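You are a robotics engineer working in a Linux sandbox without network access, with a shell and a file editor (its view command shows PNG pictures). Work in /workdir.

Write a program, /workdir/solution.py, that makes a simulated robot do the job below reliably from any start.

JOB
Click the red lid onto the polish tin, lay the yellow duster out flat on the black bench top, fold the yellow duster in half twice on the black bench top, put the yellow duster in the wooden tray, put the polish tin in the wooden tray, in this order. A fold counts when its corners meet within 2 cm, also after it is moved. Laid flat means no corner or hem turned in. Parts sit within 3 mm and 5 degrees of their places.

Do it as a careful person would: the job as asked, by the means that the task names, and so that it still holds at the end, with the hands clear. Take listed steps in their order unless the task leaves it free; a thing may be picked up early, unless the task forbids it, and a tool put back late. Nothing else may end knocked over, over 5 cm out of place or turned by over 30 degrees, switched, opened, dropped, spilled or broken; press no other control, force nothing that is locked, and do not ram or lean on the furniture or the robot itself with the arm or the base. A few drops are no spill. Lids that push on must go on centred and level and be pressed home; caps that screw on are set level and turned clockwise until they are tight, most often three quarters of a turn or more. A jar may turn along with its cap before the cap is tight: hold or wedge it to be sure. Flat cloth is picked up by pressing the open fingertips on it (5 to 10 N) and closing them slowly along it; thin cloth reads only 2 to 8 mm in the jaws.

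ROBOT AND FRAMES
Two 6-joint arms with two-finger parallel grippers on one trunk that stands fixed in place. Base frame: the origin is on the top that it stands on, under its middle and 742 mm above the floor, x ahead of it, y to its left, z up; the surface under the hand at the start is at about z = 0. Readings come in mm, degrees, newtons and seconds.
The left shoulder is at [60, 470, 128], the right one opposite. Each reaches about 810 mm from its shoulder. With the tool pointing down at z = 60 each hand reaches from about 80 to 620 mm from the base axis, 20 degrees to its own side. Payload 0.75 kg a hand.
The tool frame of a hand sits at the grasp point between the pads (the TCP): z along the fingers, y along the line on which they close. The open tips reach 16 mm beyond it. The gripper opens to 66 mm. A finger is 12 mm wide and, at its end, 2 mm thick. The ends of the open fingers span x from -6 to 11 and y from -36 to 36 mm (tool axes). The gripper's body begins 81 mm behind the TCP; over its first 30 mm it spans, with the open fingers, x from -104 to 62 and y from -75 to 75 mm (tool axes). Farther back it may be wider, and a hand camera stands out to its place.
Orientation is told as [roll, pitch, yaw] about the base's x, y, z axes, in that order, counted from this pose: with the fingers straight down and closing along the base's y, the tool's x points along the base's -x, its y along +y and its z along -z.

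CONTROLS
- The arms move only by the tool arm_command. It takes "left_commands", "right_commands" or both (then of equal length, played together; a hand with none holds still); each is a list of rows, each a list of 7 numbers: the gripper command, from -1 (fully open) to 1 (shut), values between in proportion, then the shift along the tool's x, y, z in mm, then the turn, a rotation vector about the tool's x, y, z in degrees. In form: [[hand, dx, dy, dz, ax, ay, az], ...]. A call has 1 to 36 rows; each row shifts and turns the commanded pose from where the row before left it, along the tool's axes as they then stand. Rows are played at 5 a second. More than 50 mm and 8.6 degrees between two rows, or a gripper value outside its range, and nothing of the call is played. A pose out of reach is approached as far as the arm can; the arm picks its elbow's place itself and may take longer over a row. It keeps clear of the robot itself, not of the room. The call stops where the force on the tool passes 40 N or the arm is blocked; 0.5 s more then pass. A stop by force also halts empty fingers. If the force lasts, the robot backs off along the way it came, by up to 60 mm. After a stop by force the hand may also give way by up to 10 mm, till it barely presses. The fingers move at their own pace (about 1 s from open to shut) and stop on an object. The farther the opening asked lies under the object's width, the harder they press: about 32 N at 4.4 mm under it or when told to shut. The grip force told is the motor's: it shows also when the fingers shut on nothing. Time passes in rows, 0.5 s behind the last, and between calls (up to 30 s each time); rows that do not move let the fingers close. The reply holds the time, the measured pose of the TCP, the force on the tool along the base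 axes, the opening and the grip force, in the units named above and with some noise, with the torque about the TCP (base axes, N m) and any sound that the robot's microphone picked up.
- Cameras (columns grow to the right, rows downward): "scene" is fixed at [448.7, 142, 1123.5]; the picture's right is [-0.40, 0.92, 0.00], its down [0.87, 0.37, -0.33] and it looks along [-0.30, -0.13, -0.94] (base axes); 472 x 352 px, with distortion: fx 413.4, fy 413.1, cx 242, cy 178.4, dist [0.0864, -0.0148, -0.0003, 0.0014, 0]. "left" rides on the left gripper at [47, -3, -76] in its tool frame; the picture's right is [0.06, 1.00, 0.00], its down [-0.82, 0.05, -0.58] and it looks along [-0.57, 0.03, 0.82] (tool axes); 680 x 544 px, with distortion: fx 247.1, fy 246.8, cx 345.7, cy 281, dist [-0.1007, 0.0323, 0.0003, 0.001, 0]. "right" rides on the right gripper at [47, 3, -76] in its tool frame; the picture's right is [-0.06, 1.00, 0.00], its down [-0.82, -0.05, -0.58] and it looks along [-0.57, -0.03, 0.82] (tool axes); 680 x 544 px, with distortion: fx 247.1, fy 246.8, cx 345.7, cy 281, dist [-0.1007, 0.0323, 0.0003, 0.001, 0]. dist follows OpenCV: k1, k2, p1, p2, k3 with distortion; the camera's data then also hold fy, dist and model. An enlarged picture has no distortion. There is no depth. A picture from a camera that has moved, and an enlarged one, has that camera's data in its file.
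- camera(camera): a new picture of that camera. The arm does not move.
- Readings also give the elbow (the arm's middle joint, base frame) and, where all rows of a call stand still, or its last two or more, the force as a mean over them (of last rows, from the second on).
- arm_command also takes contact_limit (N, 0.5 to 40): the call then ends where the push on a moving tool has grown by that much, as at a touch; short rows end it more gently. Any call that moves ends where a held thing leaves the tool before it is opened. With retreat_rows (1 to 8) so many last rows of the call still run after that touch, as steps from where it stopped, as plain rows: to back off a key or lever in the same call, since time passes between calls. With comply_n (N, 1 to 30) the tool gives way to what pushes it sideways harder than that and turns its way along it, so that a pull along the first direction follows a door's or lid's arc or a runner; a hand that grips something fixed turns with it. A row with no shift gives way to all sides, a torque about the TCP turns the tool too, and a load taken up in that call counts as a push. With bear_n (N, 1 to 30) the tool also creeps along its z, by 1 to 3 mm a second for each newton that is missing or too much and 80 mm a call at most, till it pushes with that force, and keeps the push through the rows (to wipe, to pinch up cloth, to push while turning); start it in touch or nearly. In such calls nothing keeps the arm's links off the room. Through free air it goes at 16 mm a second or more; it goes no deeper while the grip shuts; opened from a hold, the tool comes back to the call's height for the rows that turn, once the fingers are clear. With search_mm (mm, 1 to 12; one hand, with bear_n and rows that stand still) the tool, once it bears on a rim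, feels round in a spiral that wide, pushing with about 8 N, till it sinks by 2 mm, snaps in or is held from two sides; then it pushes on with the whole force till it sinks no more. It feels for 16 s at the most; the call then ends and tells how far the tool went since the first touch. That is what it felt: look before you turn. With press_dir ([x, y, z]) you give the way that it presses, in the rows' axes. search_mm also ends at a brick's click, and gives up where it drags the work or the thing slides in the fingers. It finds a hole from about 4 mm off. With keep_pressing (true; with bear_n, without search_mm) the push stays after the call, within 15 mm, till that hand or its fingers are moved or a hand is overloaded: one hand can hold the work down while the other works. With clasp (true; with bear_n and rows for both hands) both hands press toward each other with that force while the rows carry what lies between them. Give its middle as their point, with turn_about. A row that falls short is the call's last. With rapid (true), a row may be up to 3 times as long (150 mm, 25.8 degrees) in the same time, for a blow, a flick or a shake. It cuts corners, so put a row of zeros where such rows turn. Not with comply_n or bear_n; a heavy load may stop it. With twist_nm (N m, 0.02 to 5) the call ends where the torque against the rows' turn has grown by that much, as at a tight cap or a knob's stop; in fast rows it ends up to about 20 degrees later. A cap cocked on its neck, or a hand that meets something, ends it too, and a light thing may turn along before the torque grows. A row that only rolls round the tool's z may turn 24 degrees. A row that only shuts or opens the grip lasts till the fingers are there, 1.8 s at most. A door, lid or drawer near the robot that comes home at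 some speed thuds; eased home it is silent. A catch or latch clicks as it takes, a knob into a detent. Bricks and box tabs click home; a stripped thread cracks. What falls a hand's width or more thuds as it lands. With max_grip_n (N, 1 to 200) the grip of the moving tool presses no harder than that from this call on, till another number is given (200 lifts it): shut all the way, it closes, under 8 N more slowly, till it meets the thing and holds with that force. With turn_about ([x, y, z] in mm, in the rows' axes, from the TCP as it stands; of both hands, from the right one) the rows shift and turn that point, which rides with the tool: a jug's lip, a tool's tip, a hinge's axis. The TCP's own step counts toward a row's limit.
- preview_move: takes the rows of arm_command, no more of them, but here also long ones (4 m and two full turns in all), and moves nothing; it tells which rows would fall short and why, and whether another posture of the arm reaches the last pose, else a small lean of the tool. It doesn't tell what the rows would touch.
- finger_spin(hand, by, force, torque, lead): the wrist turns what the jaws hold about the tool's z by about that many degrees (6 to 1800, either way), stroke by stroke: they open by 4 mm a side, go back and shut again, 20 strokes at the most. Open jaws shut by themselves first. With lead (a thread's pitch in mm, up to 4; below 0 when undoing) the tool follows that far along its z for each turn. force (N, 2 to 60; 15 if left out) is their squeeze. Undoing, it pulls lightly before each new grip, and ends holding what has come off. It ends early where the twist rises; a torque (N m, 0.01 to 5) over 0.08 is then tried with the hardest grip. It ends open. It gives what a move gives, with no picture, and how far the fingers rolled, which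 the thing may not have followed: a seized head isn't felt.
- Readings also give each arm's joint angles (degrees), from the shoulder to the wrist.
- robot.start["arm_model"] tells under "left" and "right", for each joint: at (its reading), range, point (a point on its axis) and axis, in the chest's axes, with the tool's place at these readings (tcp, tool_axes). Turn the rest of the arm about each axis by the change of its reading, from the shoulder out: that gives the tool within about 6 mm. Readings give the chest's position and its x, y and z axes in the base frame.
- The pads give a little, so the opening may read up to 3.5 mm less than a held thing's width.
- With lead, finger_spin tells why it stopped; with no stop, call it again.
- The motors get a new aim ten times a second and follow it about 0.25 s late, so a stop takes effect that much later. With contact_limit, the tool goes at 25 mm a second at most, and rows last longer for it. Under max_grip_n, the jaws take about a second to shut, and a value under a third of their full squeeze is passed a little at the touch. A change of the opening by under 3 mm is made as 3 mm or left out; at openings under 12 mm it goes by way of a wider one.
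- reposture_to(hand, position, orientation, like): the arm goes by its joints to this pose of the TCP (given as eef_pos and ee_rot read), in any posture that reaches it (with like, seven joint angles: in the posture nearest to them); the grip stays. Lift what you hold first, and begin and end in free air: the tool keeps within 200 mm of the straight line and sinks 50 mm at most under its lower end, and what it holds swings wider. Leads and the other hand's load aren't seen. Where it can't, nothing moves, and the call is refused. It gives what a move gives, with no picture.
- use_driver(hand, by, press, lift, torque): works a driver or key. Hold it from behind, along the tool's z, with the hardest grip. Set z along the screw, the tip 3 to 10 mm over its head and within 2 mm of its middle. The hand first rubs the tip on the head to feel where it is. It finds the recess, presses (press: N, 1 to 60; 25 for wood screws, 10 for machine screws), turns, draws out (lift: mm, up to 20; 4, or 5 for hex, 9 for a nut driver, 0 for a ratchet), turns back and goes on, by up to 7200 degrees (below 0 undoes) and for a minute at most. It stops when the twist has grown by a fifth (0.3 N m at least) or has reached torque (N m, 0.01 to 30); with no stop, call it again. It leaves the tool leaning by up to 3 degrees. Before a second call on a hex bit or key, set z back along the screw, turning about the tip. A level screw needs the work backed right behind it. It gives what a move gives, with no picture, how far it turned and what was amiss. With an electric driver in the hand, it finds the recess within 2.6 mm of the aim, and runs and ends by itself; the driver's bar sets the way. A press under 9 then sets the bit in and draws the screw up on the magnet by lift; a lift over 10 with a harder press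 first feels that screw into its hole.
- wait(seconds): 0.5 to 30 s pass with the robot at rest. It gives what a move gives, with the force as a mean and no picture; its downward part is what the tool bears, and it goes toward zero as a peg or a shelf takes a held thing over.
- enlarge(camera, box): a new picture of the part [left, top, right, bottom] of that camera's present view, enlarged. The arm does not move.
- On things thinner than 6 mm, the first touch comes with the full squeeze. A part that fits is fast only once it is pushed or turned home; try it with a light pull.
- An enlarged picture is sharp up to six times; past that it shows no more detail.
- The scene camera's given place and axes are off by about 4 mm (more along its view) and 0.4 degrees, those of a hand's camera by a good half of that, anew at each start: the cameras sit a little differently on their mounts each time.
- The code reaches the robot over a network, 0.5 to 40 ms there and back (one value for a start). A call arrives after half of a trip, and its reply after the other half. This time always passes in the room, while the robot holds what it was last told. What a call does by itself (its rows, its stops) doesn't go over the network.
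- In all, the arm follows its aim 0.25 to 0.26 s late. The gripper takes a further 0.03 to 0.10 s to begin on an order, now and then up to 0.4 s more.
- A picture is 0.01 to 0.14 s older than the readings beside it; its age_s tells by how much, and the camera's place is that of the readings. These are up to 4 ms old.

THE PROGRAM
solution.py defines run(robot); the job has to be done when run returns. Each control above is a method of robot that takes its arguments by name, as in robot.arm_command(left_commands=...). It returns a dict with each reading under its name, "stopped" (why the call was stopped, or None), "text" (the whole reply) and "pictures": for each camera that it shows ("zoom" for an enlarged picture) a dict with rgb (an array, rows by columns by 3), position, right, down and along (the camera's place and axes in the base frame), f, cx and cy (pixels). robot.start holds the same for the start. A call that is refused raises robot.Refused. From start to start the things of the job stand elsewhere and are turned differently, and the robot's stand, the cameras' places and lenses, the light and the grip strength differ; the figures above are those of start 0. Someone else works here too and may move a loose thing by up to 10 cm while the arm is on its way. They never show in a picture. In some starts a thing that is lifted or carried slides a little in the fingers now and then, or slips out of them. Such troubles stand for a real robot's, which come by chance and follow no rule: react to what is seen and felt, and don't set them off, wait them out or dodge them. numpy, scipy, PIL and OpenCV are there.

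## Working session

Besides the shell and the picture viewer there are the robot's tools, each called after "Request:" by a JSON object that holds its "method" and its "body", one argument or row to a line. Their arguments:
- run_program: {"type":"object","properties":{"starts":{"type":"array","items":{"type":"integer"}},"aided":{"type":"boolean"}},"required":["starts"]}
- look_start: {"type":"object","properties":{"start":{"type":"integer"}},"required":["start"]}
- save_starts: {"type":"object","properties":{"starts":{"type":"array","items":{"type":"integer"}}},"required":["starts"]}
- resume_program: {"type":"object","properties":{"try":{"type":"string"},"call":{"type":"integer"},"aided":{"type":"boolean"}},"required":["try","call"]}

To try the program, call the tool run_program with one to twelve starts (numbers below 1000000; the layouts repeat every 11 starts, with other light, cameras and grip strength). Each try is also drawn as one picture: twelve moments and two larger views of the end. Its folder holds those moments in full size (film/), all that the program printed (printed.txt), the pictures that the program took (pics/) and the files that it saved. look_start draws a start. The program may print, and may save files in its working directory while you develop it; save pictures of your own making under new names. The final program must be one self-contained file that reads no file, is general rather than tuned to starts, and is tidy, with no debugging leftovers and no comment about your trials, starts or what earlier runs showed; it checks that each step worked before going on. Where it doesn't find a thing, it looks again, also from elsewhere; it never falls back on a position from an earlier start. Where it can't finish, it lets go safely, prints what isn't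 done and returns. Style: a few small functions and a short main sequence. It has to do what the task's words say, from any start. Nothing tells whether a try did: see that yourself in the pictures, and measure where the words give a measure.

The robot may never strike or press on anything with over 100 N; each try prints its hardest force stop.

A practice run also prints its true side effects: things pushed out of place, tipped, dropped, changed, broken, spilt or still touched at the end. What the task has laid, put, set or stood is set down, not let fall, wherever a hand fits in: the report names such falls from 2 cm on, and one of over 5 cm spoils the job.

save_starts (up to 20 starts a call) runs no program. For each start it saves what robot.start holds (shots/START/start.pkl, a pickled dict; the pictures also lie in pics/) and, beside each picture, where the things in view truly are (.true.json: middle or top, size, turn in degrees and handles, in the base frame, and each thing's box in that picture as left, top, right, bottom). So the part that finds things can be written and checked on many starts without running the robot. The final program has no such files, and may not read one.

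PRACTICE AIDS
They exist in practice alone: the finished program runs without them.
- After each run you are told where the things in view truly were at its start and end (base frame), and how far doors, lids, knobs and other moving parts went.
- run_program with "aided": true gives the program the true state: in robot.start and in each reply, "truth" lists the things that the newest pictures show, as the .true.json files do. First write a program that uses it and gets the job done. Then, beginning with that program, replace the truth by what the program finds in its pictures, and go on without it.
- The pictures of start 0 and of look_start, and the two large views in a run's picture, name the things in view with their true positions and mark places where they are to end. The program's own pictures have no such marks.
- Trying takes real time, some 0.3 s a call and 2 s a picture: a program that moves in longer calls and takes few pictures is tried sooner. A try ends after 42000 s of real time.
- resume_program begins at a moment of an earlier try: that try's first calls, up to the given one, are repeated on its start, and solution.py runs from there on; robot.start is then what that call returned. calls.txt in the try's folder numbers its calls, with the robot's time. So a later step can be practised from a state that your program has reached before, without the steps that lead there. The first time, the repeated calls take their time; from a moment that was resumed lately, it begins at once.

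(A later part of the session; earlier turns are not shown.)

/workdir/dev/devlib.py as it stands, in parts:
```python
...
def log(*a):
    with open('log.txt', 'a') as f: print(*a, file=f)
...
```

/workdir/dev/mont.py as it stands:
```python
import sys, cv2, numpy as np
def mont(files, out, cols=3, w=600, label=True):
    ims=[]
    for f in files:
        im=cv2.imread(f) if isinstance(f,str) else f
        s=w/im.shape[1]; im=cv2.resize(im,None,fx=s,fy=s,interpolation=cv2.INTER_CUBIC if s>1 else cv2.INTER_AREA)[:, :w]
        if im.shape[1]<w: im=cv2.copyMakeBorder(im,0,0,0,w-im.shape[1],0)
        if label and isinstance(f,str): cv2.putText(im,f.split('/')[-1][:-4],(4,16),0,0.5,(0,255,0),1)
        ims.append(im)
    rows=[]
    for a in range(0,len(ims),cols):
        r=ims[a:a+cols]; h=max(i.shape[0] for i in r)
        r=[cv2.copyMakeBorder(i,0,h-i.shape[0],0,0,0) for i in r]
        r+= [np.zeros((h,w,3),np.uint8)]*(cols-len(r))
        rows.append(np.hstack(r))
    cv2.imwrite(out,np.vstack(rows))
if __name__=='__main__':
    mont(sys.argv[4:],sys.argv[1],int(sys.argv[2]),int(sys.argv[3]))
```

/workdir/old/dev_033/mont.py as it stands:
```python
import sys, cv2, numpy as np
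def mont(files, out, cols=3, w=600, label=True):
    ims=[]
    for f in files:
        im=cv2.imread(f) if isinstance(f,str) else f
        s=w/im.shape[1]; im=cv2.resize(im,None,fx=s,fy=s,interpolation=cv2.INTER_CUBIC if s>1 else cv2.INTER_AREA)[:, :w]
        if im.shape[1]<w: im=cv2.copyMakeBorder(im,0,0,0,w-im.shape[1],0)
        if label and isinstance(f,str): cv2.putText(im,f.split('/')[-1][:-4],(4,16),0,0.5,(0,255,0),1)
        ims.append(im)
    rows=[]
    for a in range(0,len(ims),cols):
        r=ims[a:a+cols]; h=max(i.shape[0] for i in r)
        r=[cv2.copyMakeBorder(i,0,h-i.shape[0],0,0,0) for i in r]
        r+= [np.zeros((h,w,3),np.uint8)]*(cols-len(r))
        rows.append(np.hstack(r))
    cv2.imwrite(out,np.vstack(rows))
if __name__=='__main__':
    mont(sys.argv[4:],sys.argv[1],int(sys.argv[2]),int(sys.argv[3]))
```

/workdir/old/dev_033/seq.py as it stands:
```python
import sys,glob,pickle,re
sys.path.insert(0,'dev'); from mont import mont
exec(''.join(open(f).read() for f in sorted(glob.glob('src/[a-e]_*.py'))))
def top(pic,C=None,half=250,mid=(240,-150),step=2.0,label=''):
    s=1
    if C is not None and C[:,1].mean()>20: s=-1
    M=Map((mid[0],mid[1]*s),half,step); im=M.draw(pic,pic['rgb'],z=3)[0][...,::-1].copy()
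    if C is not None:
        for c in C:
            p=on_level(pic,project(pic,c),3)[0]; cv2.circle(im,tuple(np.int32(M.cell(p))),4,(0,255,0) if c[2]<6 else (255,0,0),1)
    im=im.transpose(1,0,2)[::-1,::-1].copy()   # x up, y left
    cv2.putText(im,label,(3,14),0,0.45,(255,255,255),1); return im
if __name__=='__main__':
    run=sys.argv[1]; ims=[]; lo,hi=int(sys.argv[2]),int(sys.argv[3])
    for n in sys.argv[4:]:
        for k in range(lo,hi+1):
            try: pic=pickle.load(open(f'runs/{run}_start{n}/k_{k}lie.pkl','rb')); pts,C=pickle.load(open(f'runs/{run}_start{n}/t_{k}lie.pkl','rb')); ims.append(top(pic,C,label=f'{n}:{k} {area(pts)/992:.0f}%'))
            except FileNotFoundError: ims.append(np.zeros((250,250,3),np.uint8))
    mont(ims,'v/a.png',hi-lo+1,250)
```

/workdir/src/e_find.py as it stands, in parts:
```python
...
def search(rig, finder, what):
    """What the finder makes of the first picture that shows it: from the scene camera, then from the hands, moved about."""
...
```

Request:
{"method": "run_program", "body": {
  "starts": [0,1,2,3,4,5,6,7,8,9,10,16],
  "aided": true
}}

```text
start 0: the program ran to its end; ended at 954 s after 618 calls; force stops 0; side effects: none; picture: runs/038_start0/film.png
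truly, at the start (base frame, mm): polish tin middle [277.0, -281.0, 18.0], turned 155.0 degrees; polish tin lid middle [351.0, -390.0, 7.0], turned 147.0 degrees; yellow duster middle [-152.0, -170.0, 23.0], its own corners [[-109.0, -198.0, 1.0], [-106.0, -56.0, 2.0], [-104.0, -203.0, 45.0], [-201.0, -278.0, 1.0]], 23% lying open; black bench top top [90.0, -100.0, 0.0], turned 90.0 degrees; wooden tray top [218.0, 224.0, 6.0], turned 96.0 degrees; wooden tray middle [218.0, 224.0, 14.0], turned 96.0 degrees
truly, at the end (base frame, mm): polish tin middle [285.0, -539.0, 18.0], turned 112.0 degrees; polish tin lid middle [285.0, -539.0, 33.0], turned 131.0 degrees; yellow duster middle [223.0, -166.0, 4.0], its own corners [[383.0, -32.0, 2.0], [80.0, -37.0, 1.0], [71.0, -213.0, 14.0], [377.0, -246.0, 5.0]], 77% lying open; black bench top top [90.0, -100.0, 0.0], turned 90.0 degrees; wooden tray top [218.0, 224.0, 6.0], turned 96.0 degrees; wooden tray middle [218.0, 224.0, 14.0], turned 96.0 degrees
Stopped, as time is up: the duster is not folded and in the tray; the tin is not in the tray

start 1: the program ran to its end; ended at 975 s after 609 calls; force stops 0; side effects: none; picture: runs/038_start1/film.png
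truly, at the start (base frame, mm): polish tin middle [333.0, -314.0, 18.0], turned 115.0 degrees; polish tin lid middle [255.0, -461.0, 7.0], turned 87.0 degrees; yellow duster middle [-141.0, -60.0, 23.0], its own corners [[-80.0, -84.0, 1.0], [-99.0, 50.0, 2.0], [-107.0, -101.0, 10.0], [-190.0, -172.0, 1.0]], 22% lying open; black bench top top [90.0, 0.0, 0.0], turned 90.0 degrees; wooden tray top [145.0, 232.0, 6.0], turned 97.0 degrees; wooden tray middle [145.0, 232.0, 14.0], turned 97.0 degrees
truly, at the end (base frame, mm): polish tin middle [281.0, -533.0, 18.0], turned 85.0 degrees; polish tin lid middle [281.0, -533.0, 33.0], turned 85.0 degrees; yellow duster middle [240.0, -164.0, 5.0], its own corners [[181.0, -257.0, 1.0], [88.0, -37.0, 7.0], [373.0, 5.0, 6.0], [384.0, -290.0, 17.0]], 84% lying open; black bench top top [90.0, 0.0, 0.0], turned 90.0 degrees; wooden tray top [145.0, 232.0, 6.0], turned 97.0 degrees; wooden tray middle [145.0, 232.0, 14.0], turned 97.0 degrees
Stopped, as time is up: the duster is not folded and in the tray; the tin is not in the tray

start 2: the program ran to its end; ended at 973 s after 625 calls; force stops 0; side effects: none; picture: runs/038_start2/film.png
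truly, at the start (base frame, mm): polish tin middle [290.0, -128.0, 18.0], turned 77.0 degrees; polish tin lid middle [280.0, -232.0, 7.0], turned 141.0 degrees; yellow duster middle [-142.0, -60.0, 20.0], its own corners [[-95.0, -93.0, 1.0], [-82.0, 40.0, 2.0], [-134.0, -115.0, 33.0], [-145.0, -173.0, 1.0]], 24% lying open; black bench top top [90.0, 0.0, 0.0], turned 90.0 degrees; wooden tray top [203.0, 213.0, 6.0], turned 86.0 degrees; wooden tray middle [203.0, 213.0, 14.0], turned 86.0 degrees
truly, at the end (base frame, mm): polish tin middle [276.0, -538.0, 18.0], turned 23.0 degrees; polish tin lid middle [276.0, -538.0, 33.0], turned 95.0 degrees; yellow duster middle [232.0, -182.0, 2.0], its own corners [[388.0, -28.0, 1.0], [115.0, -77.0, 4.0], [78.0, -320.0, 1.0], [379.0, -335.0, 1.0]], 95% lying open; black bench top top [90.0, 0.0, 0.0], turned 90.0 degrees; wooden tray top [203.0, 213.0, 6.0], turned 86.0 degrees; wooden tray middle [203.0, 213.0, 14.0], turned 86.0 degrees
Stopped, as time is up: the duster is not folded and in the tray; the tin is not in the tray

start 3: the program ran to its end; ended at 959 s after 655 calls; force stops 1, the hardest at 40 N; side effects: none; picture: runs/038_start3/film.png
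truly, at the start (base frame, mm): polish tin middle [287.0, -219.0, 18.0], turned -111.0 degrees; polish tin lid middle [325.0, -465.0, 7.0], turned -121.0 degrees; yellow duster middle [-170.0, -111.0, 25.0], its own corners [[-115.0, -114.0, 1.0], [-190.0, -9.0, 2.0], [-115.0, -147.0, 24.0], [-171.0, -222.0, 1.0]], 18% lying open; black bench top top [90.0, -100.0, 0.0], turned 90.0 degrees; wooden tray top [78.0, 219.0, 6.0], turned 95.0 degrees
truly, at the end (base frame, mm): polish tin middle [283.0, -534.0, 18.0], turned -162.0 degrees; polish tin lid middle [283.0, -534.0, 33.0], turned -124.0 degrees; yellow duster middle [225.0, -170.0, 2.0], its own corners [[396.0, -310.0, 2.0], [101.0, -323.0, 2.0], [71.0, -31.0, 1.0], [357.0, -10.0, 10.0]], 95% lying open; black bench top top [90.0, -100.0, 0.0], turned 90.0 degrees; wooden tray top [-37.0, 242.0, 6.0], turned 92.0 degrees
Stopped, as time is up: the duster is not folded and in the tray; the tin is not in the tray

start 4: the program ran to its end; ended at 972 s after 626 calls; force stops 0; side effects: none; picture: runs/038_start4/film.png
truly, at the start (base frame, mm): polish tin middle [314.0, -193.0, 18.0], turned 44.0 degrees; polish tin lid middle [216.0, -525.0, 7.0], turned -7.0 degrees; yellow duster middle [-140.0, -101.0, 24.0], its own corners [[-86.0, -123.0, 1.0], [-107.0, 2.0, 2.0], [-109.0, -140.0, 25.0], [-179.0, -208.0, 1.0]], 19% lying open; black bench top top [90.0, -100.0, 0.0], turned 90.0 degrees; wooden tray top [213.0, 179.0, 6.0], turned 85.0 degrees; wooden tray middle [213.0, 179.0, 14.0], turned 85.0 degrees
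truly, at the end (base frame, mm): polish tin middle [279.0, -541.0, 18.0], turned -4.0 degrees; polish tin lid middle [279.0, -541.0, 33.0], turned 11.0 degrees; yellow duster middle [241.0, -188.0, 2.0], its own corners [[377.0, -29.0, 1.0], [381.0, -327.0, 1.0], [96.0, -341.0, 1.0], [91.0, -41.0, 5.0]], 95% lying open; black bench top top [90.0, -100.0, 0.0], turned 90.0 degrees; wooden tray top [213.0, 179.0, 6.0], turned 85.0 degrees; wooden tray middle [213.0, 179.0, 14.0], turned 85.0 degrees
Stopped, as time is up: the duster is not folded and in the tray; the tin is not in the tray

start 5: the program ran to its end; ended at 976 s after 600 calls; force stops 0; side effects: none; picture: runs/038_start5/film.png
truly, at the start (base frame, mm): polish tin middle [343.0, -540.0, 18.0], turned 112.0 degrees; polish tin lid middle [269.0, -383.0, 7.0], turned -113.0 degrees; yellow duster middle [-134.0, -170.0, 24.0], its own corners [[-75.0, -199.0, 1.0], [-100.0, -77.0, 2.0], [-114.0, -216.0, 42.0], [-145.0, -284.0, 1.0]], 21% lying open; black bench top top [90.0, -100.0, 0.0], turned 90.0 degrees; wooden tray top [188.0, 238.0, 6.0], turned 107.0 degrees; wooden tray middle [188.0, 238.0, 14.0], turned 107.0 degrees
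truly, at the end (base frame, mm): polish tin middle [343.0, -540.0, 18.0], turned 112.0 degrees; polish tin lid middle [343.0, -540.0, 33.0], turned -151.0 degrees; yellow duster middle [239.0, -186.0, 2.0], its own corners [[86.0, -29.0, 1.0], [130.0, -295.0, 1.0], [377.0, -341.0, 1.0], [376.0, -39.0, 7.0]], 95% lying open; black bench top top [90.0, -100.0, 0.0], turned 90.0 degrees; wooden tray top [188.0, 238.0, 6.0], turned 107.0 degrees; wooden tray middle [188.0, 238.0, 14.0], turned 107.0 degrees
Stopped, as time is up: the duster is not folded and in the tray; the tin is not in the tray

start 6: the program ran to its end; ended at 977 s after 617 calls; force stops 0; side effects: none; picture: runs/038_start6/film.png
truly, at the start (base frame, mm): polish tin middle [251.0, -212.0, 18.0], turned 168.0 degrees; polish tin lid middle [300.0, -333.0, 7.0], turned -88.0 degrees; yellow duster middle [-196.0, -110.0, 25.0], its own corners [[-164.0, -148.0, 1.0], [-145.0, -19.0, 2.0], [-147.0, -116.0, 59.0], [-212.0, -218.0, 7.0]], 18% lying open; black bench top top [90.0, -100.0, 0.0], turned 90.0 degrees; wooden tray top [73.0, 220.0, 6.0], turned 91.0 degrees
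truly, at the end (base frame, mm): polish tin middle [280.0, -540.0, 18.0], turned 113.0 degrees; polish tin lid middle [280.0, -540.0, 33.0], turned -120.0 degrees; yellow duster middle [219.0, -170.0, 3.0], its own corners [[92.0, -318.0, 1.0], [84.0, -43.0, 1.0], [368.0, -16.0, 5.0], [370.0, -299.0, 8.0]], 93% lying open; black bench top top [90.0, -100.0, 0.0], turned 90.0 degrees; wooden tray top [73.0, 220.0, 6.0], turned 91.0 degrees; wooden tray middle [73.0, 220.0, 14.0], turned 91.0 degrees
Stopped, as time is up: the duster is not folded and in the tray; the tin is not in the tray

start 7: the program ran to its end; ended at 983 s after 595 calls; force stops 1, the hardest at 62 N; side effects: none; picture: runs/038_start7/film.png
truly, at the start (base frame, mm): polish tin middle [100.0, 133.0, 18.0], turned 92.0 degrees; polish tin lid middle [64.0, 254.0, 7.0], turned 35.0 degrees; yellow duster middle [487.0, 30.0, 22.0], its own corners [[431.0, 61.0, 1.0], [433.0, -67.0, 2.0], [540.0, 110.0, 29.0], [514.0, 144.0, 1.0]], 23% lying open; black bench top top [260.0, -50.0, 0.0], turned -90.0 degrees; wooden tray top [235.0, -248.0, 6.0], turned -97.0 degrees; wooden tray middle [235.0, -248.0, 14.0], turned -97.0 degrees
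truly, at the end (base frame, mm): polish tin middle [277.0, 539.0, 18.0], turned 173.0 degrees; polish tin lid middle [277.0, 539.0, 33.0], turned 123.0 degrees; yellow duster middle [234.0, 180.0, 3.0], its own corners [[380.0, 342.0, 1.0], [343.0, 79.0, 9.0], [99.0, 22.0, 1.0], [115.0, 303.0, 1.0]], 93% lying open; black bench top top [260.0, -50.0, 0.0], turned -90.0 degrees; wooden tray top [235.0, -248.0, 6.0], turned -97.0 degrees; wooden tray middle [235.0, -248.0, 14.0], turned -97.0 degrees
Stopped, as time is up: the duster is not folded and in the tray; the tin is not in the tray

start 8: the program ran to its end; ended at 959 s after 608 calls; force stops 0; side effects: none; picture: runs/038_start8/film.png
truly, at the start (base frame, mm): polish tin middle [337.0, -382.0, 18.0], turned -163.0 degrees; polish tin lid middle [313.0, -189.0, 7.0], turned -130.0 degrees; yellow duster middle [-141.0, -80.0, 25.0], its own corners [[-93.0, -109.0, 1.0], [-103.0, 23.0, 2.0], [-108.0, -115.0, 35.0], [-178.0, -186.0, 1.0]], 20% lying open; black bench top top [90.0, 0.0, 0.0], turned 90.0 degrees; wooden tray top [132.0, 213.0, 6.0], turned 95.0 degrees; wooden tray middle [132.0, 213.0, 14.0], turned 95.0 degrees
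truly, at the end (base frame, mm): polish tin middle [280.0, -539.0, 18.0], turned 180.0 degrees; polish tin lid middle [280.0, -539.0, 33.0], turned -178.0 degrees; yellow duster middle [242.0, -183.0, 2.0], its own corners [[354.0, -54.0, 1.0], [376.0, -325.0, 4.0], [91.0, -334.0, 1.0], [118.0, -56.0, 1.0]], 93% lying open; black bench top top [90.0, 0.0, 0.0], turned 90.0 degrees; wooden tray top [132.0, 213.0, 6.0], turned 95.0 degrees; wooden tray middle [132.0, 213.0, 14.0], turned 95.0 degrees
Stopped, as time is up: the duster is not folded and in the tray; the tin is not in the tray

start 9: the program ran to its end; ended at 955 s after 590 calls; force stops 0; side effects: none; picture: runs/038_start9/film.png
truly, at the start (base frame, mm): polish tin middle [309.0, -303.0, 18.0], turned 141.0 degrees; polish tin lid middle [295.0, -422.0, 7.0], turned -18.0 degrees; yellow duster middle [-132.0, -77.0, 25.0], its own corners [[-83.0, -110.0, 1.0], [-99.0, 26.0, 2.0], [-110.0, -138.0, 14.0], [-179.0, -189.0, 1.0]], 20% lying open; black bench top top [90.0, 0.0, 0.0], turned 90.0 degrees; wooden tray top [206.0, 222.0, 6.0], turned 104.0 degrees; wooden tray middle [206.0, 222.0, 14.0], turned 104.0 degrees
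truly, at the end (base frame, mm): polish tin middle [281.0, -540.0, 18.0], turned 106.0 degrees; polish tin lid middle [281.0, -540.0, 33.0], turned -32.0 degrees; yellow duster middle [200.0, -168.0, 4.0], its own corners [[346.0, -20.0, 11.0], [336.0, -234.0, 1.0], [44.0, -260.0, 1.0], [101.0, -77.0, 2.0]], 80% lying open; black bench top top [90.0, 0.0, 0.0], turned 90.0 degrees; wooden tray top [206.0, 222.0, 6.0], turned 104.0 degrees; wooden tray middle [206.0, 222.0, 14.0], turned 104.0 degrees
Stopped, as time is up: the duster is not folded and in the tray; the tin is not in the tray

start 10: the program ran to its end; ended at 964 s after 583 calls; force stops 0; side effects: none; picture: runs/038_start10/film.png
truly, at the start (base frame, mm): polish tin middle [343.0, -267.0, 18.0], turned 96.0 degrees; polish tin lid middle [268.0, -511.0, 7.0], turned 130.0 degrees; yellow duster middle [-189.0, -143.0, 22.0], its own corners [[-142.0, -154.0, 1.0], [-171.0, -23.0, 1.0], [-146.0, -175.0, 12.0], [-155.0, -261.0, 1.0]], 23% lying open; black bench top top [90.0, -100.0, 0.0], turned 90.0 degrees; wooden tray top [189.0, 247.0, 6.0], turned 99.0 degrees; wooden tray middle [189.0, 247.0, 14.0], turned 99.0 degrees
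truly, at the end (base frame, mm): polish tin middle [273.0, -543.0, 18.0], turned 61.0 degrees; polish tin lid middle [273.0, -543.0, 33.0], turned 141.0 degrees; yellow duster middle [244.0, -174.0, 4.0], its own corners [[410.0, -316.0, 1.0], [337.0, -59.0, 1.0], [100.0, -34.0, 1.0], [133.0, -293.0, 1.0]], 88% lying open; black bench top top [90.0, -100.0, 0.0], turned 90.0 degrees; wooden tray top [189.0, 247.0, 6.0], turned 99.0 degrees; wooden tray middle [189.0, 247.0, 14.0], turned 99.0 degrees
Stopped, as time is up: the duster is not folded and in the tray; the tin is not in the tray

start 16: the program ran to its end; ended at 977 s after 592 calls; force stops 0; side effects: none; picture: runs/038_start16/film.png
truly, at the start (base frame, mm): polish tin middle [343.0, -540.0, 18.0], turned 112.0 degrees; polish tin lid middle [269.0, -383.0, 7.0], turned -113.0 degrees; yellow duster middle [-135.0, -170.0, 24.0], its own corners [[-75.0, -199.0, 1.0], [-100.0, -77.0, 2.0], [-114.0, -216.0, 42.0], [-145.0, -284.0, 1.0]], 21% lying open; black bench top top [90.0, -100.0, 0.0], turned 90.0 degrees; wooden tray top [188.0, 237.0, 6.0], turned 107.0 degrees; wooden tray middle [188.0, 237.0, 14.0], turned 107.0 degrees
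truly, at the end (base frame, mm): polish tin middle [344.0, -540.0, 18.0], turned 112.0 degrees; polish tin lid middle [344.0, -540.0, 33.0], turned -152.0 degrees; yellow duster middle [290.0, -178.0, 9.0], its own corners [[179.0, -276.0, 1.0], [160.0, -125.0, 1.0], [351.0, -1.0, 12.0], [308.0, -206.0, 9.0]], 49% lying open; black bench top top [90.0, -100.0, 0.0], turned 90.0 degrees; wooden tray top [188.0, 237.0, 6.0], turned 107.0 degrees; wooden tray middle [188.0, 237.0, 14.0], turned 107.0 degrees
Stopped, as time is up: the duster is not folded and in the tray; the tin is not in the tray
```

```bash
cd /workdir; cat > dev/o17.py <<'E'
import sys,re,glob
run=sys.argv[1]
for d in sorted(glob.glob(f'runs/{run}_start*'),key=lambda d:int(d.split('start')[1])):
    out=[]
    for l in open(d+'/log.txt'):
        if m:=re.search(r'LIE (\d+) t=(\d+) cover=([\d.]+).*?(pairs (\d+) all (\d+) xy (\d+))?$',l):
            c=float(m[3]); out.append(f'{m[1]}:{c*100:.0f}'+(f'({m[5]},{m[6]},{m[7]})' if out and any(k in ' '.join(out[-2:]) for k in ('FOLD','STEER','TOW')) else ''))
        elif m:=re.search(r'> sheet (..) twist (-?\d+)',l): out.append(m[1][0]+('' if abs(int(m[2]))<45 else 't'))
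        elif m:=re.search(r'pinch t=\d+ \(.*?\) False',l): out.append('MISS')
        elif m:=re.search(r'^> (fetch|draw_out|fold_once|fold_again|steer|tow)',l): out.append({'fetch':'F','draw_out':'D','fold_once':'FOLD1','fold_again':'FOLD2','steer':'STEER','tow':'TOW'}[m[1]])
        elif 'DISTURBED' in l: out.append('DIST')
        elif 'STOP' in l and 'row 3 (' not in l: out.append('[blk]' if 'blocked' in l else '[left]' if 'left the' in l else '[force]')
    print(d.split('start')[1],'|',' '.join(out),'\n')
E
python3 dev/o17.py 038; python3 dev/seq.py 038 5 14 2 3 4 5 6 8 9
```

```text
0 | 1:23 2:22 F 3:27 + DIST 4:28 + DIST 5:28 - 6:45 D 7:41 - 8:66 +t 9:78 - 10:99 FOLD1 11:49(15,315,315) FOLD2 12:26(10,16,16) STEER 13:25(9,16,16) TOW 14:29(39,46,46) 15:29(39,46,46) 16:28 F 17:14 +t 18:20 D 19:30 D MISS 20:30 D 21:42 +t 22:55 - DIST 23:57 - 24:70 +t 25:55 -t 26:72 + MISS 27:73 + 28:70 - 29:77 -t MISS 30:76 -t 31:68 -t DIST 32:70 -t 33:69 + 

1 | 1:19 2:19 F 3:31 - 4:69 + 5:47 -t MISS 6:48 -t 7:74 -t 8:84 + MISS 9:88 + 10:89 - 11:96 -t 12:93 + MISS 13:93 - 14:95 -t 15:91 -t 16:93 -t MISS 17:93 -t 18:76 + MISS 19:87 -t 20:86 -t MISS 21:86 -t 22:75 + DIST 23:72 -t MISS 24:77 -t 25:92 -t MISS 26:92 + 27:92 - 28:89 -t 29:88 -t 

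2 | 1:22 2:22 F 3:43 - 4:53 +t 5:44 D MISS 6:46 + 7:50 D 8:36 - 9:26 D 10:26 - 11:25 D 12:39 + 13:40 -t 14:70 -t MISS 15:68 -t MISS 16:70 -t 17:89 -t 18:81 -t 19:89 + 20:90 -t MISS 21:92 -t MISS 22:88 - 23:89 -t 24:93 + MISS 25:94 -t 26:95 + MISS 27:92 -t 28:87 -t 29:86 -t 

3 | 1:17 2:17 F 3:22 D 4:55 +t 5:60 +t 6:74 - 7:100 -t 8:93 -t 9:98 FOLD1 10:48(12,314,314) FOLD2 11:26(11,19,19) STEER 12:25(10,17,17) TOW 13:25(27,42,42) 14:25(27,42,42) 15:25 F 16:26 17:25 F 18:26 19:25 F 20:26 21:25 F 22:26 23:25 F 24:26 25:25 F 26:26 27:25 F [force] 28:26 29:25 F 30:26 31:25 F 32:26 33:25 F 34:26 35:25 F 36:26 37:25 F 38:36 - 39:57 -t 40:53 + 41:94 - 42:97 -t 43:92 -t 44:94 -t 45:98 -t MISS 46:94 + 47:97 -t MISS 48:95 -t 

4 | 1:18 2:17 F 3:23 D 4:41 - 5:54 +t 6:71 - MISS 7:72 - 8:73 + 9:82 -t 10:87 + 11:93 - MISS 12:94 - MISS 13:95 - MISS 14:94 - MISS 15:92 - 16:94 -t 17:93 -t 18:98 -t 19:95 -t MISS 20:96 -t 21:91 -t 22:74 + 23:73 - 24:78 -t 25:92 + MISS 26:91 -t 27:93 + 28:99 -t 29:98 + MISS 

5 | 1:20 2:20 F 3:29 D 4:41 + 5:59 -t 6:95 -t MISS 7:95 -t MISS 8:96 -t 9:77 + 10:79 - MISS 11:81 - 12:74 -t 13:73 -t 14:80 -t 15:95 + 16:97 -t 17:96 + 18:98 -t MISS 19:95 + 20:95 - MISS 21:96 - MISS 22:94 - MISS 23:92 -t 24:67 -t 25:82 -t MISS 26:88 -t [blk] 27:93 + 28:87 -t 29:89 -t 30:88 + 

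6 | 1:18 2:17 F 3:22 - DIST 4:24 - 5:28 D 6:23 + MISS 7:22 +t 8:26 D 9:24 D 10:40 + 11:49 +t 12:63 -t MISS 13:64 -t 14:93 + 15:97 -t 16:95 -t MISS 17:93 + 18:91 - 19:90 -t 20:90 + MISS 21:93 + 22:92 - 23:96 -t 24:92 -t 25:96 -t 26:95 + 27:95 - 28:92 -t 29:92 -t 30:96 -t MISS 

7 | 1:23 2:22 F 3:24 - 4:22 D 5:37 - 6:44 -t [force] 7:46 -t 8:93 + MISS 9:94 -t MISS 10:91 + 11:91 -t 12:92 + 13:91 +t 14:85 - 15:88 -t MISS 16:89 -t [blk] 17:91 -t 18:80 + 19:90 - 20:94 -t MISS 21:90 -t 22:77 + 23:82 -t 24:76 + MISS 25:82 - 26:79 -t 27:76 + 28:76 - 

8 | 1:19 2:18 F 3:38 - 4:63 +t MISS 5:63 +t MISS 6:62 +t 7:90 - MISS 8:95 - 9:91 + 10:96 -t 11:95 + MISS 12:96 -t 13:89 -t MISS 14:90 -t 15:85 -t 16:96 + 17:91 - MISS 18:93 - 19:91 -t 20:90 + MISS 21:92 + 22:84 - 23:87 + MISS 24:92 -t 25:93 -t 26:85 + 27:84 - 28:96 -t 29:94 + 

9 | 1:18 2:18 F 3:33 - 4:53 + 5:72 -t 6:64 + 7:95 -t 8:81 -t 9:82 -t 10:93 + MISS 11:90 -t 12:84 + 13:92 -t MISS 14:91 -t 15:84 + MISS 16:89 + 17:88 -t 18:94 -t 19:90 + 20:92 -t 21:91 -t 22:88 + 23:89 -t 24:75 + 25:74 - MISS 26:78 - MISS 27:78 - MISS 

10 | 1:21 2:20 F 3:32 + 4:49 - 5:66 -t 6:86 + [left] 7:40 D 8:40 -t 9:44 -t 10:98 FOLD1 11:49(29,312,312) FOLD2 12:38(155,213,213) 13:38(155,213,213) - 14:30 D 15:33 - MISS 16:36 - 17:80 -t 18:82 -t 19:93 + 20:94 -t 21:97 -t 22:94 + 23:96 -t 24:90 -t 25:86 + 26:94 -t 27:90 + MISS 28:94 -t 

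16 | 1:19 2:19 F 3:29 - 4:31 + 5:71 - MISS 6:72 +t 7:44 D 8:26 - MISS 9:29 + 10:30 D 11:29 -t 12:28 D 13:33 - 14:38 D 15:48 - 16:58 -t 17:79 - 18:80 -t 19:78 + 20:87 -t 21:88 + 22:95 -t 23:95 -t 24:89 -t 25:90 + 26:95 - 27:96 -t 28:43 D 29:28 + 
```

View /workdir/v/a.png

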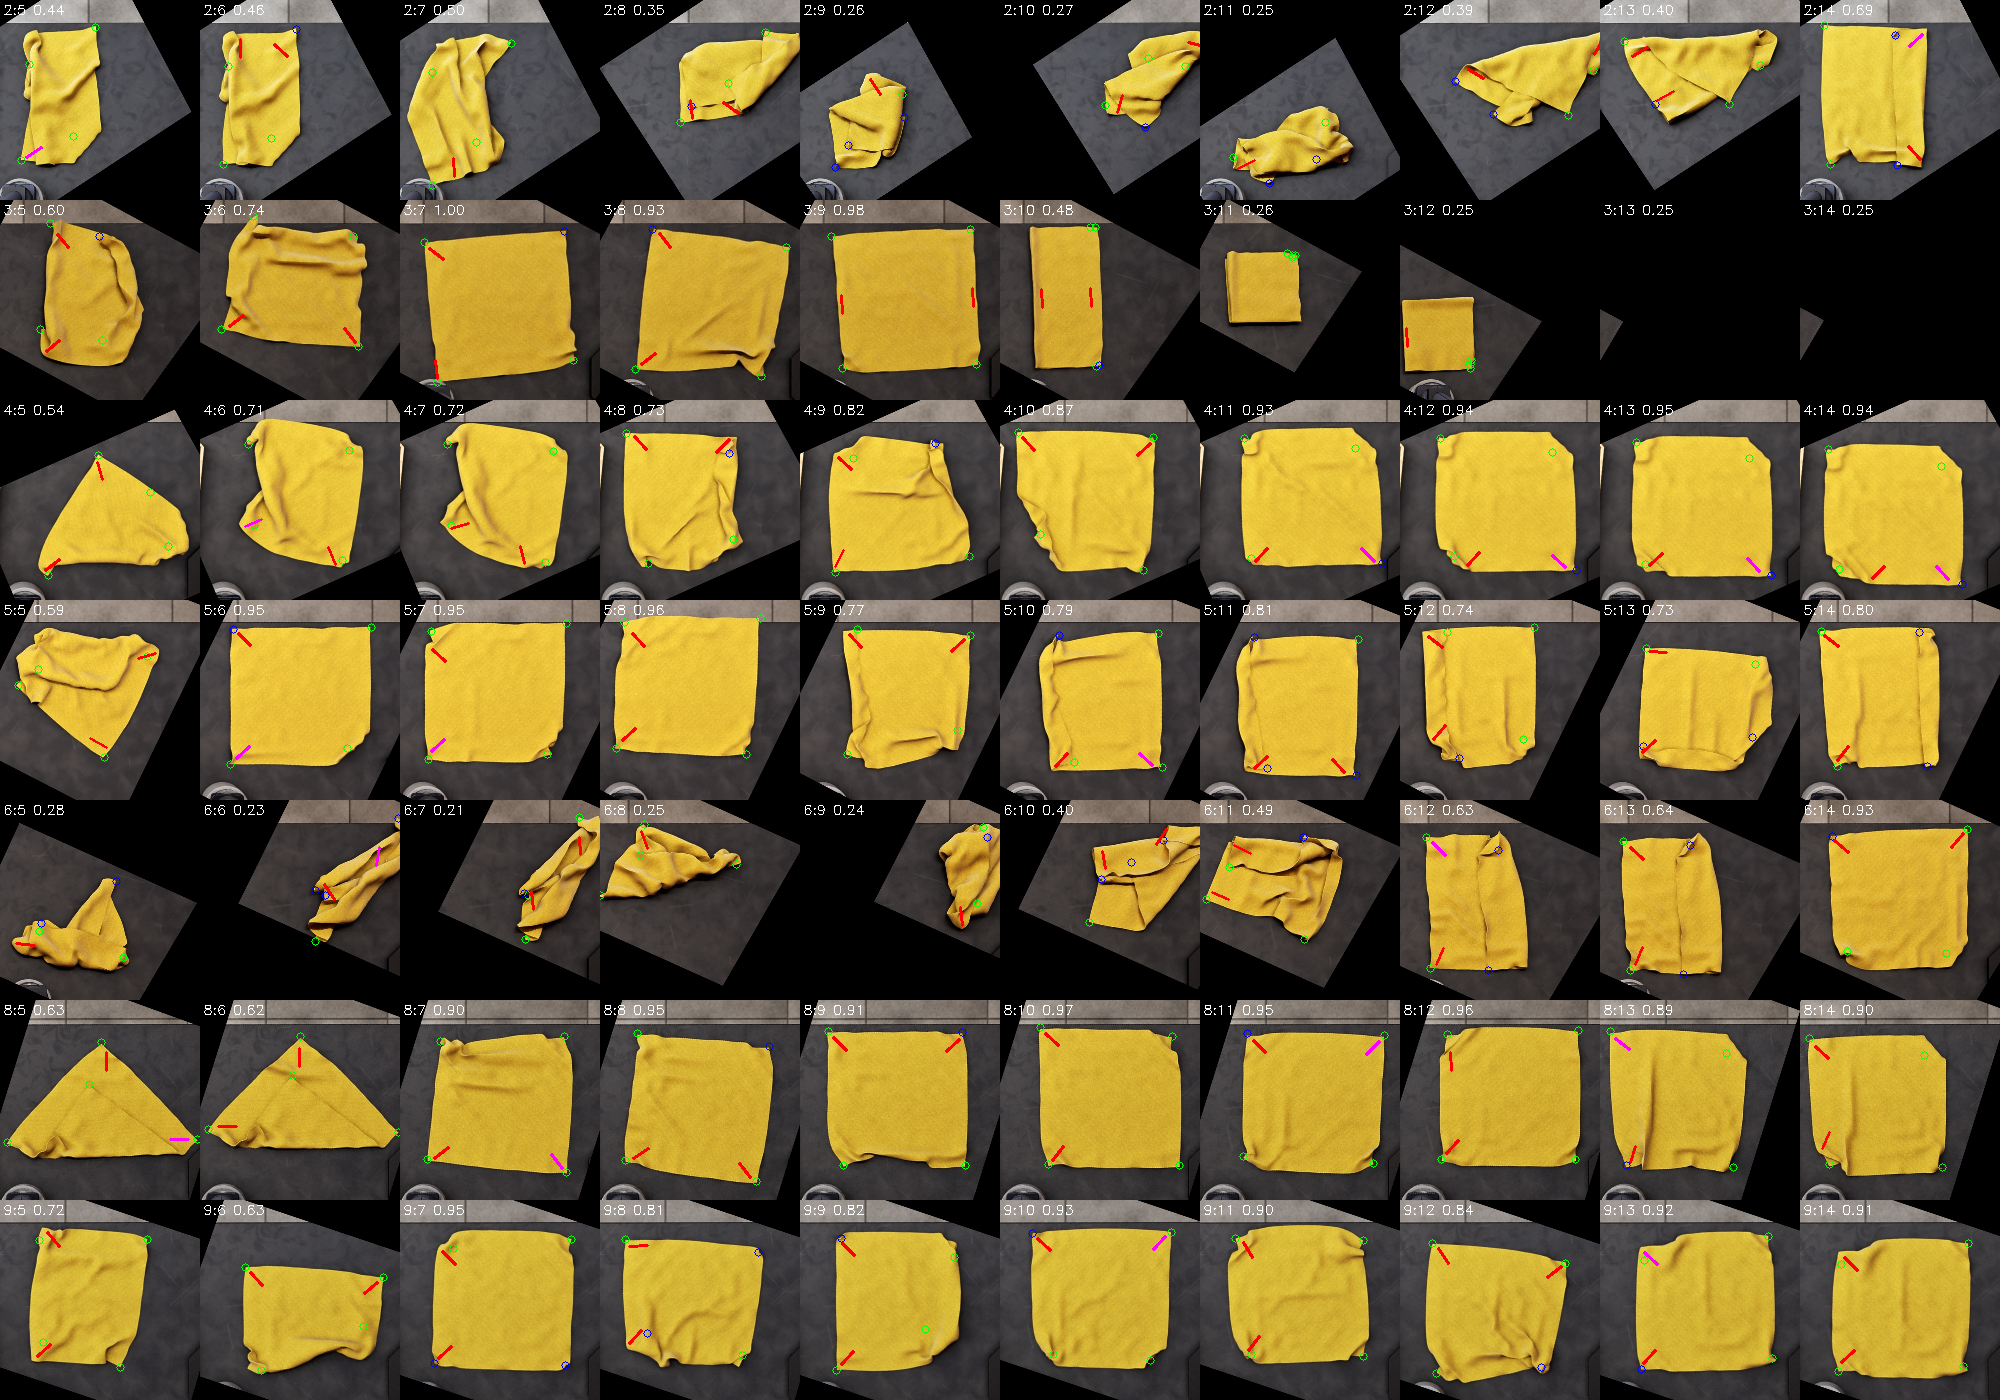

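```bash
cd /workdir; grep -A12 "> fold_once" runs/038_start0/log.txt | cut -c1-260 | head -14;  grep -B4 -A5 "> tow" runs/038_start0/log.txt | cut -c1-260; grep -A14 "> fold_once" runs/038_start3/log.txt | cut -c1-260 | head -14; grep -B4 -A4 "> tow" runs/038_start3/log.txt | cut -c1-260;  grep -A11 "> fold_once" runs/038_start10/log.txt | cut -c1-260; python3 dev/mont.py v/a.png 5 400 runs/038_start0/k_1[0-4]lie.png runs/038_start3/k_09lie.png runs/038_start3/k_1[0-3]lie.png runs/038_start10/k_1[0-2]lie.png runs/038_start10/k_1[01]hang.png
```

```text
> fold_once t=282 .
   pinch t=301 (44, 10, 0) True left at [227.5 -30.9] closing 1 lean 0 w=2.8 right at [ 234.4 -326. ] closing -179 lean 0 w=2.2
   duster hang w=[2.8, 2.0] [[83, -261, 32], [82, -261, 42], [390, -227, 29], [384, -222, 30]] open 0.13 top 184.0 pairs 10 all 310 xy 310
< fold_once True
   duster LIE 11 t=315 cover=0.489 sides=[314.6 149.2 307.7 149.9] frame=[319.8 156.5] [[87, -168, 1], [91, -176, 3], [402, -159, 1], [397, -145, 1]] open 0.51 top 18.0 pairs 15 all 315 xy 315
> fold_again t=315 .
   pinch t=330 (46, 21, 28) True left at [237.2 -37. ] closing 3 lean 30 w=3.6 right at [ 242.8 -147.7] closing -177 lean 30 w=3.2
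   duster hang w=[3.4, 3.2] [[506, -171, 22], [497, -178, 31], [524, -170, 25], [526, -160, 28]] open 0.09 top 178.0 pairs 15 all 34 xy 34
< fold_again True
   duster LIE 12 t=344 cover=0.255 sides=[153.8 155.8 156.1 146.7] frame=[161.1 162.5] [[334, -158, 2], [329, -165, 1], [339, -163, 1], [335, -150, 3]] open 0.26 top 25.0 pairs 10 all 16 xy 16
> slide_into_tray t=344 .
   tray [214. 222.   0.] 6 [218.0, 224.0, 14.0]
> steer t=344 [258.9 -90.7   0. ] [289.5 -17.9   0. ] 96.00000000000001 -84.59653563356039
   tray [214. 222.   0.] 6 [218.0, 224.0, 14.0]
> steer t=344 [258.9 -90.7   0. ] [289.5 -17.9   0. ] 96.00000000000001 -84.59653563356039
   duster LIE 13 t=362 cover=0.250 sides=[155.8 150.2 148.6 150.5] frame=[161.5 159.7] [[230, -99, 2], [223, -95, 1], [225, -104, 1], [238, -100, 3]] open 0.26 top 24.0 pairs 9 all 16 xy 16
   tray [214. 222.   0.] 6 [218.0, 224.0, 14.0]
> tow t=362 . Tray(middle=array([214., 222.,   0.]), length=array([1. , 0.1, 0. ]), across=array([-0.1,  1. , -0. ])) [263.7 227.2   0. ] Pinch(opening=46, force=17, slant=0)
   pinch t=378 (46, 17, 0) True left at [282.6  47.6] closing 6 lean 0 w=2.0
< tow True
   duster LIE 14 t=391 cover=0.288 sides=[282.  209.7 155.9 165.5] frame=[282.8 187. ] [[211, 158, 8], [207, 162, 7], [186, 195, 7], [217, 161, 10]] open 0.26 top 52.0 pairs 39 all 46 xy 46
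< slide_into_tray False
   duster LIE 15 t=391 cover=0.291 sides=[281.5 214.8 153.7 165.3] frame=[282.3 187.9] [[211, 158, 8], [207, 162, 7], [186, 195, 7], [217, 161, 10]] open 0.26 top 52.0 pairs 39 all 46 xy 46
> fold_once t=301 .
   pinch t=320 (44, 10, 0) True left at [225.1 -40.4] closing 3 lean 0 w=1.8 right at [ 240.4 -333.6] closing -177 lean 0 w=2.2
   duster hang w=[1.8, 2.2] [[81, -257, 34], [390, -234, 25], [392, -236, 24], [84, -251, 48]] open 0.11 top 182.0 pairs 16 all 312 xy 312
< fold_once True
   duster LIE 10 t=335 cover=0.484 sides=[315.2 144.2 308.5 144.7] frame=[319.7 154.7] [[85, -162, 1], [399, -149, 1], [398, -161, 1], [87, -166, 8]] open 0.51 top 18.0 pairs 12 all 314 xy 314
> fold_again t=335 .
   pinch t=351 (46, 21, 28) True left at [237.6 -40. ] closing 2 lean 30 w=3.6 right at [ 241.1 -150.1] closing -178 lean 30 w=2.2
   duster hang w=[3.2, 2.2] [[503, -159, 21], [520, -142, 19], [522, -157, 27], [501, -159, 26]] open 0.08 top 177.0 pairs 17 all 26 xy 25
< fold_again True
   duster LIE 11 t=365 cover=0.255 sides=[154.2 160.4 146.  153.7] frame=[161.6 167.9] [[335, -153, 2], [340, -143, 3], [335, -161, 2], [332, -154, 1]] open 0.26 top 22.0 pairs 11 all 19 xy 19
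> slide_into_tray t=365 .
   tray [ 82. 214.   0.] 4 [78.0, 219.0, 14.0]
> steer t=365 [260.  -89.7   0. ] [149.1 -28.4   0. ] 94.0 -88.1852325003357
   duster LIE 12 t=385 cover=0.249 sides=[158.2 147.  153.2 156.6] frame=[160.  160.1] [[89, -103, 2], [98, -107, 3], [81, -103, 2], [87, -100, 1]] open 0.26 top 22.0 pairs 10 all 17 xy 17
   tray [ 82. 214.   0.] 4 [78.0, 219.0, 14.0]
> steer t=365 [260.  -89.7   0. ] [149.1 -28.4   0. ] 94.0 -88.1852325003357
   duster LIE 12 t=385 cover=0.249 sides=[158.2 147.  153.2 156.6] frame=[160.  160.1] [[89, -103, 2], [98, -107, 3], [81, -103, 2], [87, -100, 1]] open 0.26 top 22.0 pairs 10 all 17 xy 17
   tray [ 82. 214.   0.] 4 [78.0, 219.0, 14.0]
> tow t=385 . Tray(middle=array([ 82., 214.,   0.]), length=array([1. , 0.1, 0. ]), across=array([-0.1,  1. , -0. ])) [131.9 217.5   0. ] Pinch(opening=46, force=17, slant=0)
   pinch t=405 (46, 17, 0) True left at [151.3  39.3] closing 2 lean 0 w=2.2
< tow True
   duster LIE 13 t=418 cover=0.251 sides=[149.3 144.5 151.7 157.2] frame=[164.9 170.2] [[89, 143, 9], [100, 140, 9], [69, 168, 9], [85, 146, 7]] open 0.26 top 40.0 pairs 27 all 42 xy 42
< slide_into_tray False
> fold_once t=346 .
   pinch t=363 (44, 10, 0) True left at [231.4 -30.7] closing -1 lean 0 w=1.9 right at [ 228.  -325.4] closing 179 lean 0 w=1.9
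   duster hang w=[1.9, 1.9] [[70, -260, 35], [74, -267, 46], [382, -248, 30], [371, -225, 28]] open 0.13 top 184.0 pairs 26 all 312 xy 312
< fold_once True
   duster LIE 11 t=378 cover=0.488 sides=[315.2 142.3 310.6 143. ] frame=[319.2 157.4] [[80, -173, 1], [84, -177, 2], [392, -168, 5], [371, -148, 1]] open 0.5 top 17.0 pairs 29 all 312 xy 312
> fold_again t=378 .
   pinch t=396 (46, 21, 28) True left at [238.3 -42.8] closing 1 lean 30 w=1.5 right at [ 240.7 -154.5] closing -179 lean 30 w=2.7
   duster hang w=[1.5, 2.7] [[507, -9, -59], [502, -175, 23], [508, -168, 24], [565, -56, -27]] open 0.13 top 179.0 pairs 81 all 185 xy 166
< fold_again True
   duster LIE 12 t=410 cover=0.376 sides=[199.4 156.2 202.9 166.1] frame=[211.4 240.9] [[383, 45, 1], [331, -162, 1], [330, -158, 4], [369, -108, 18]] open 0.39 top 34.0 pairs 155 all 213 xy 213
   duster LIE 13 t=410 cover=0.378 sides=[200.8 154.8 204.2 166.3] frame=[211.9 241.7] [[383, 45, 1], [331, -162, 1], [330, -158, 4], [369, -108, 18]] open 0.39 top 34.0 pairs 155 all 213 xy 213
> sheet -x twist 5 length 157 worth 0.31
```

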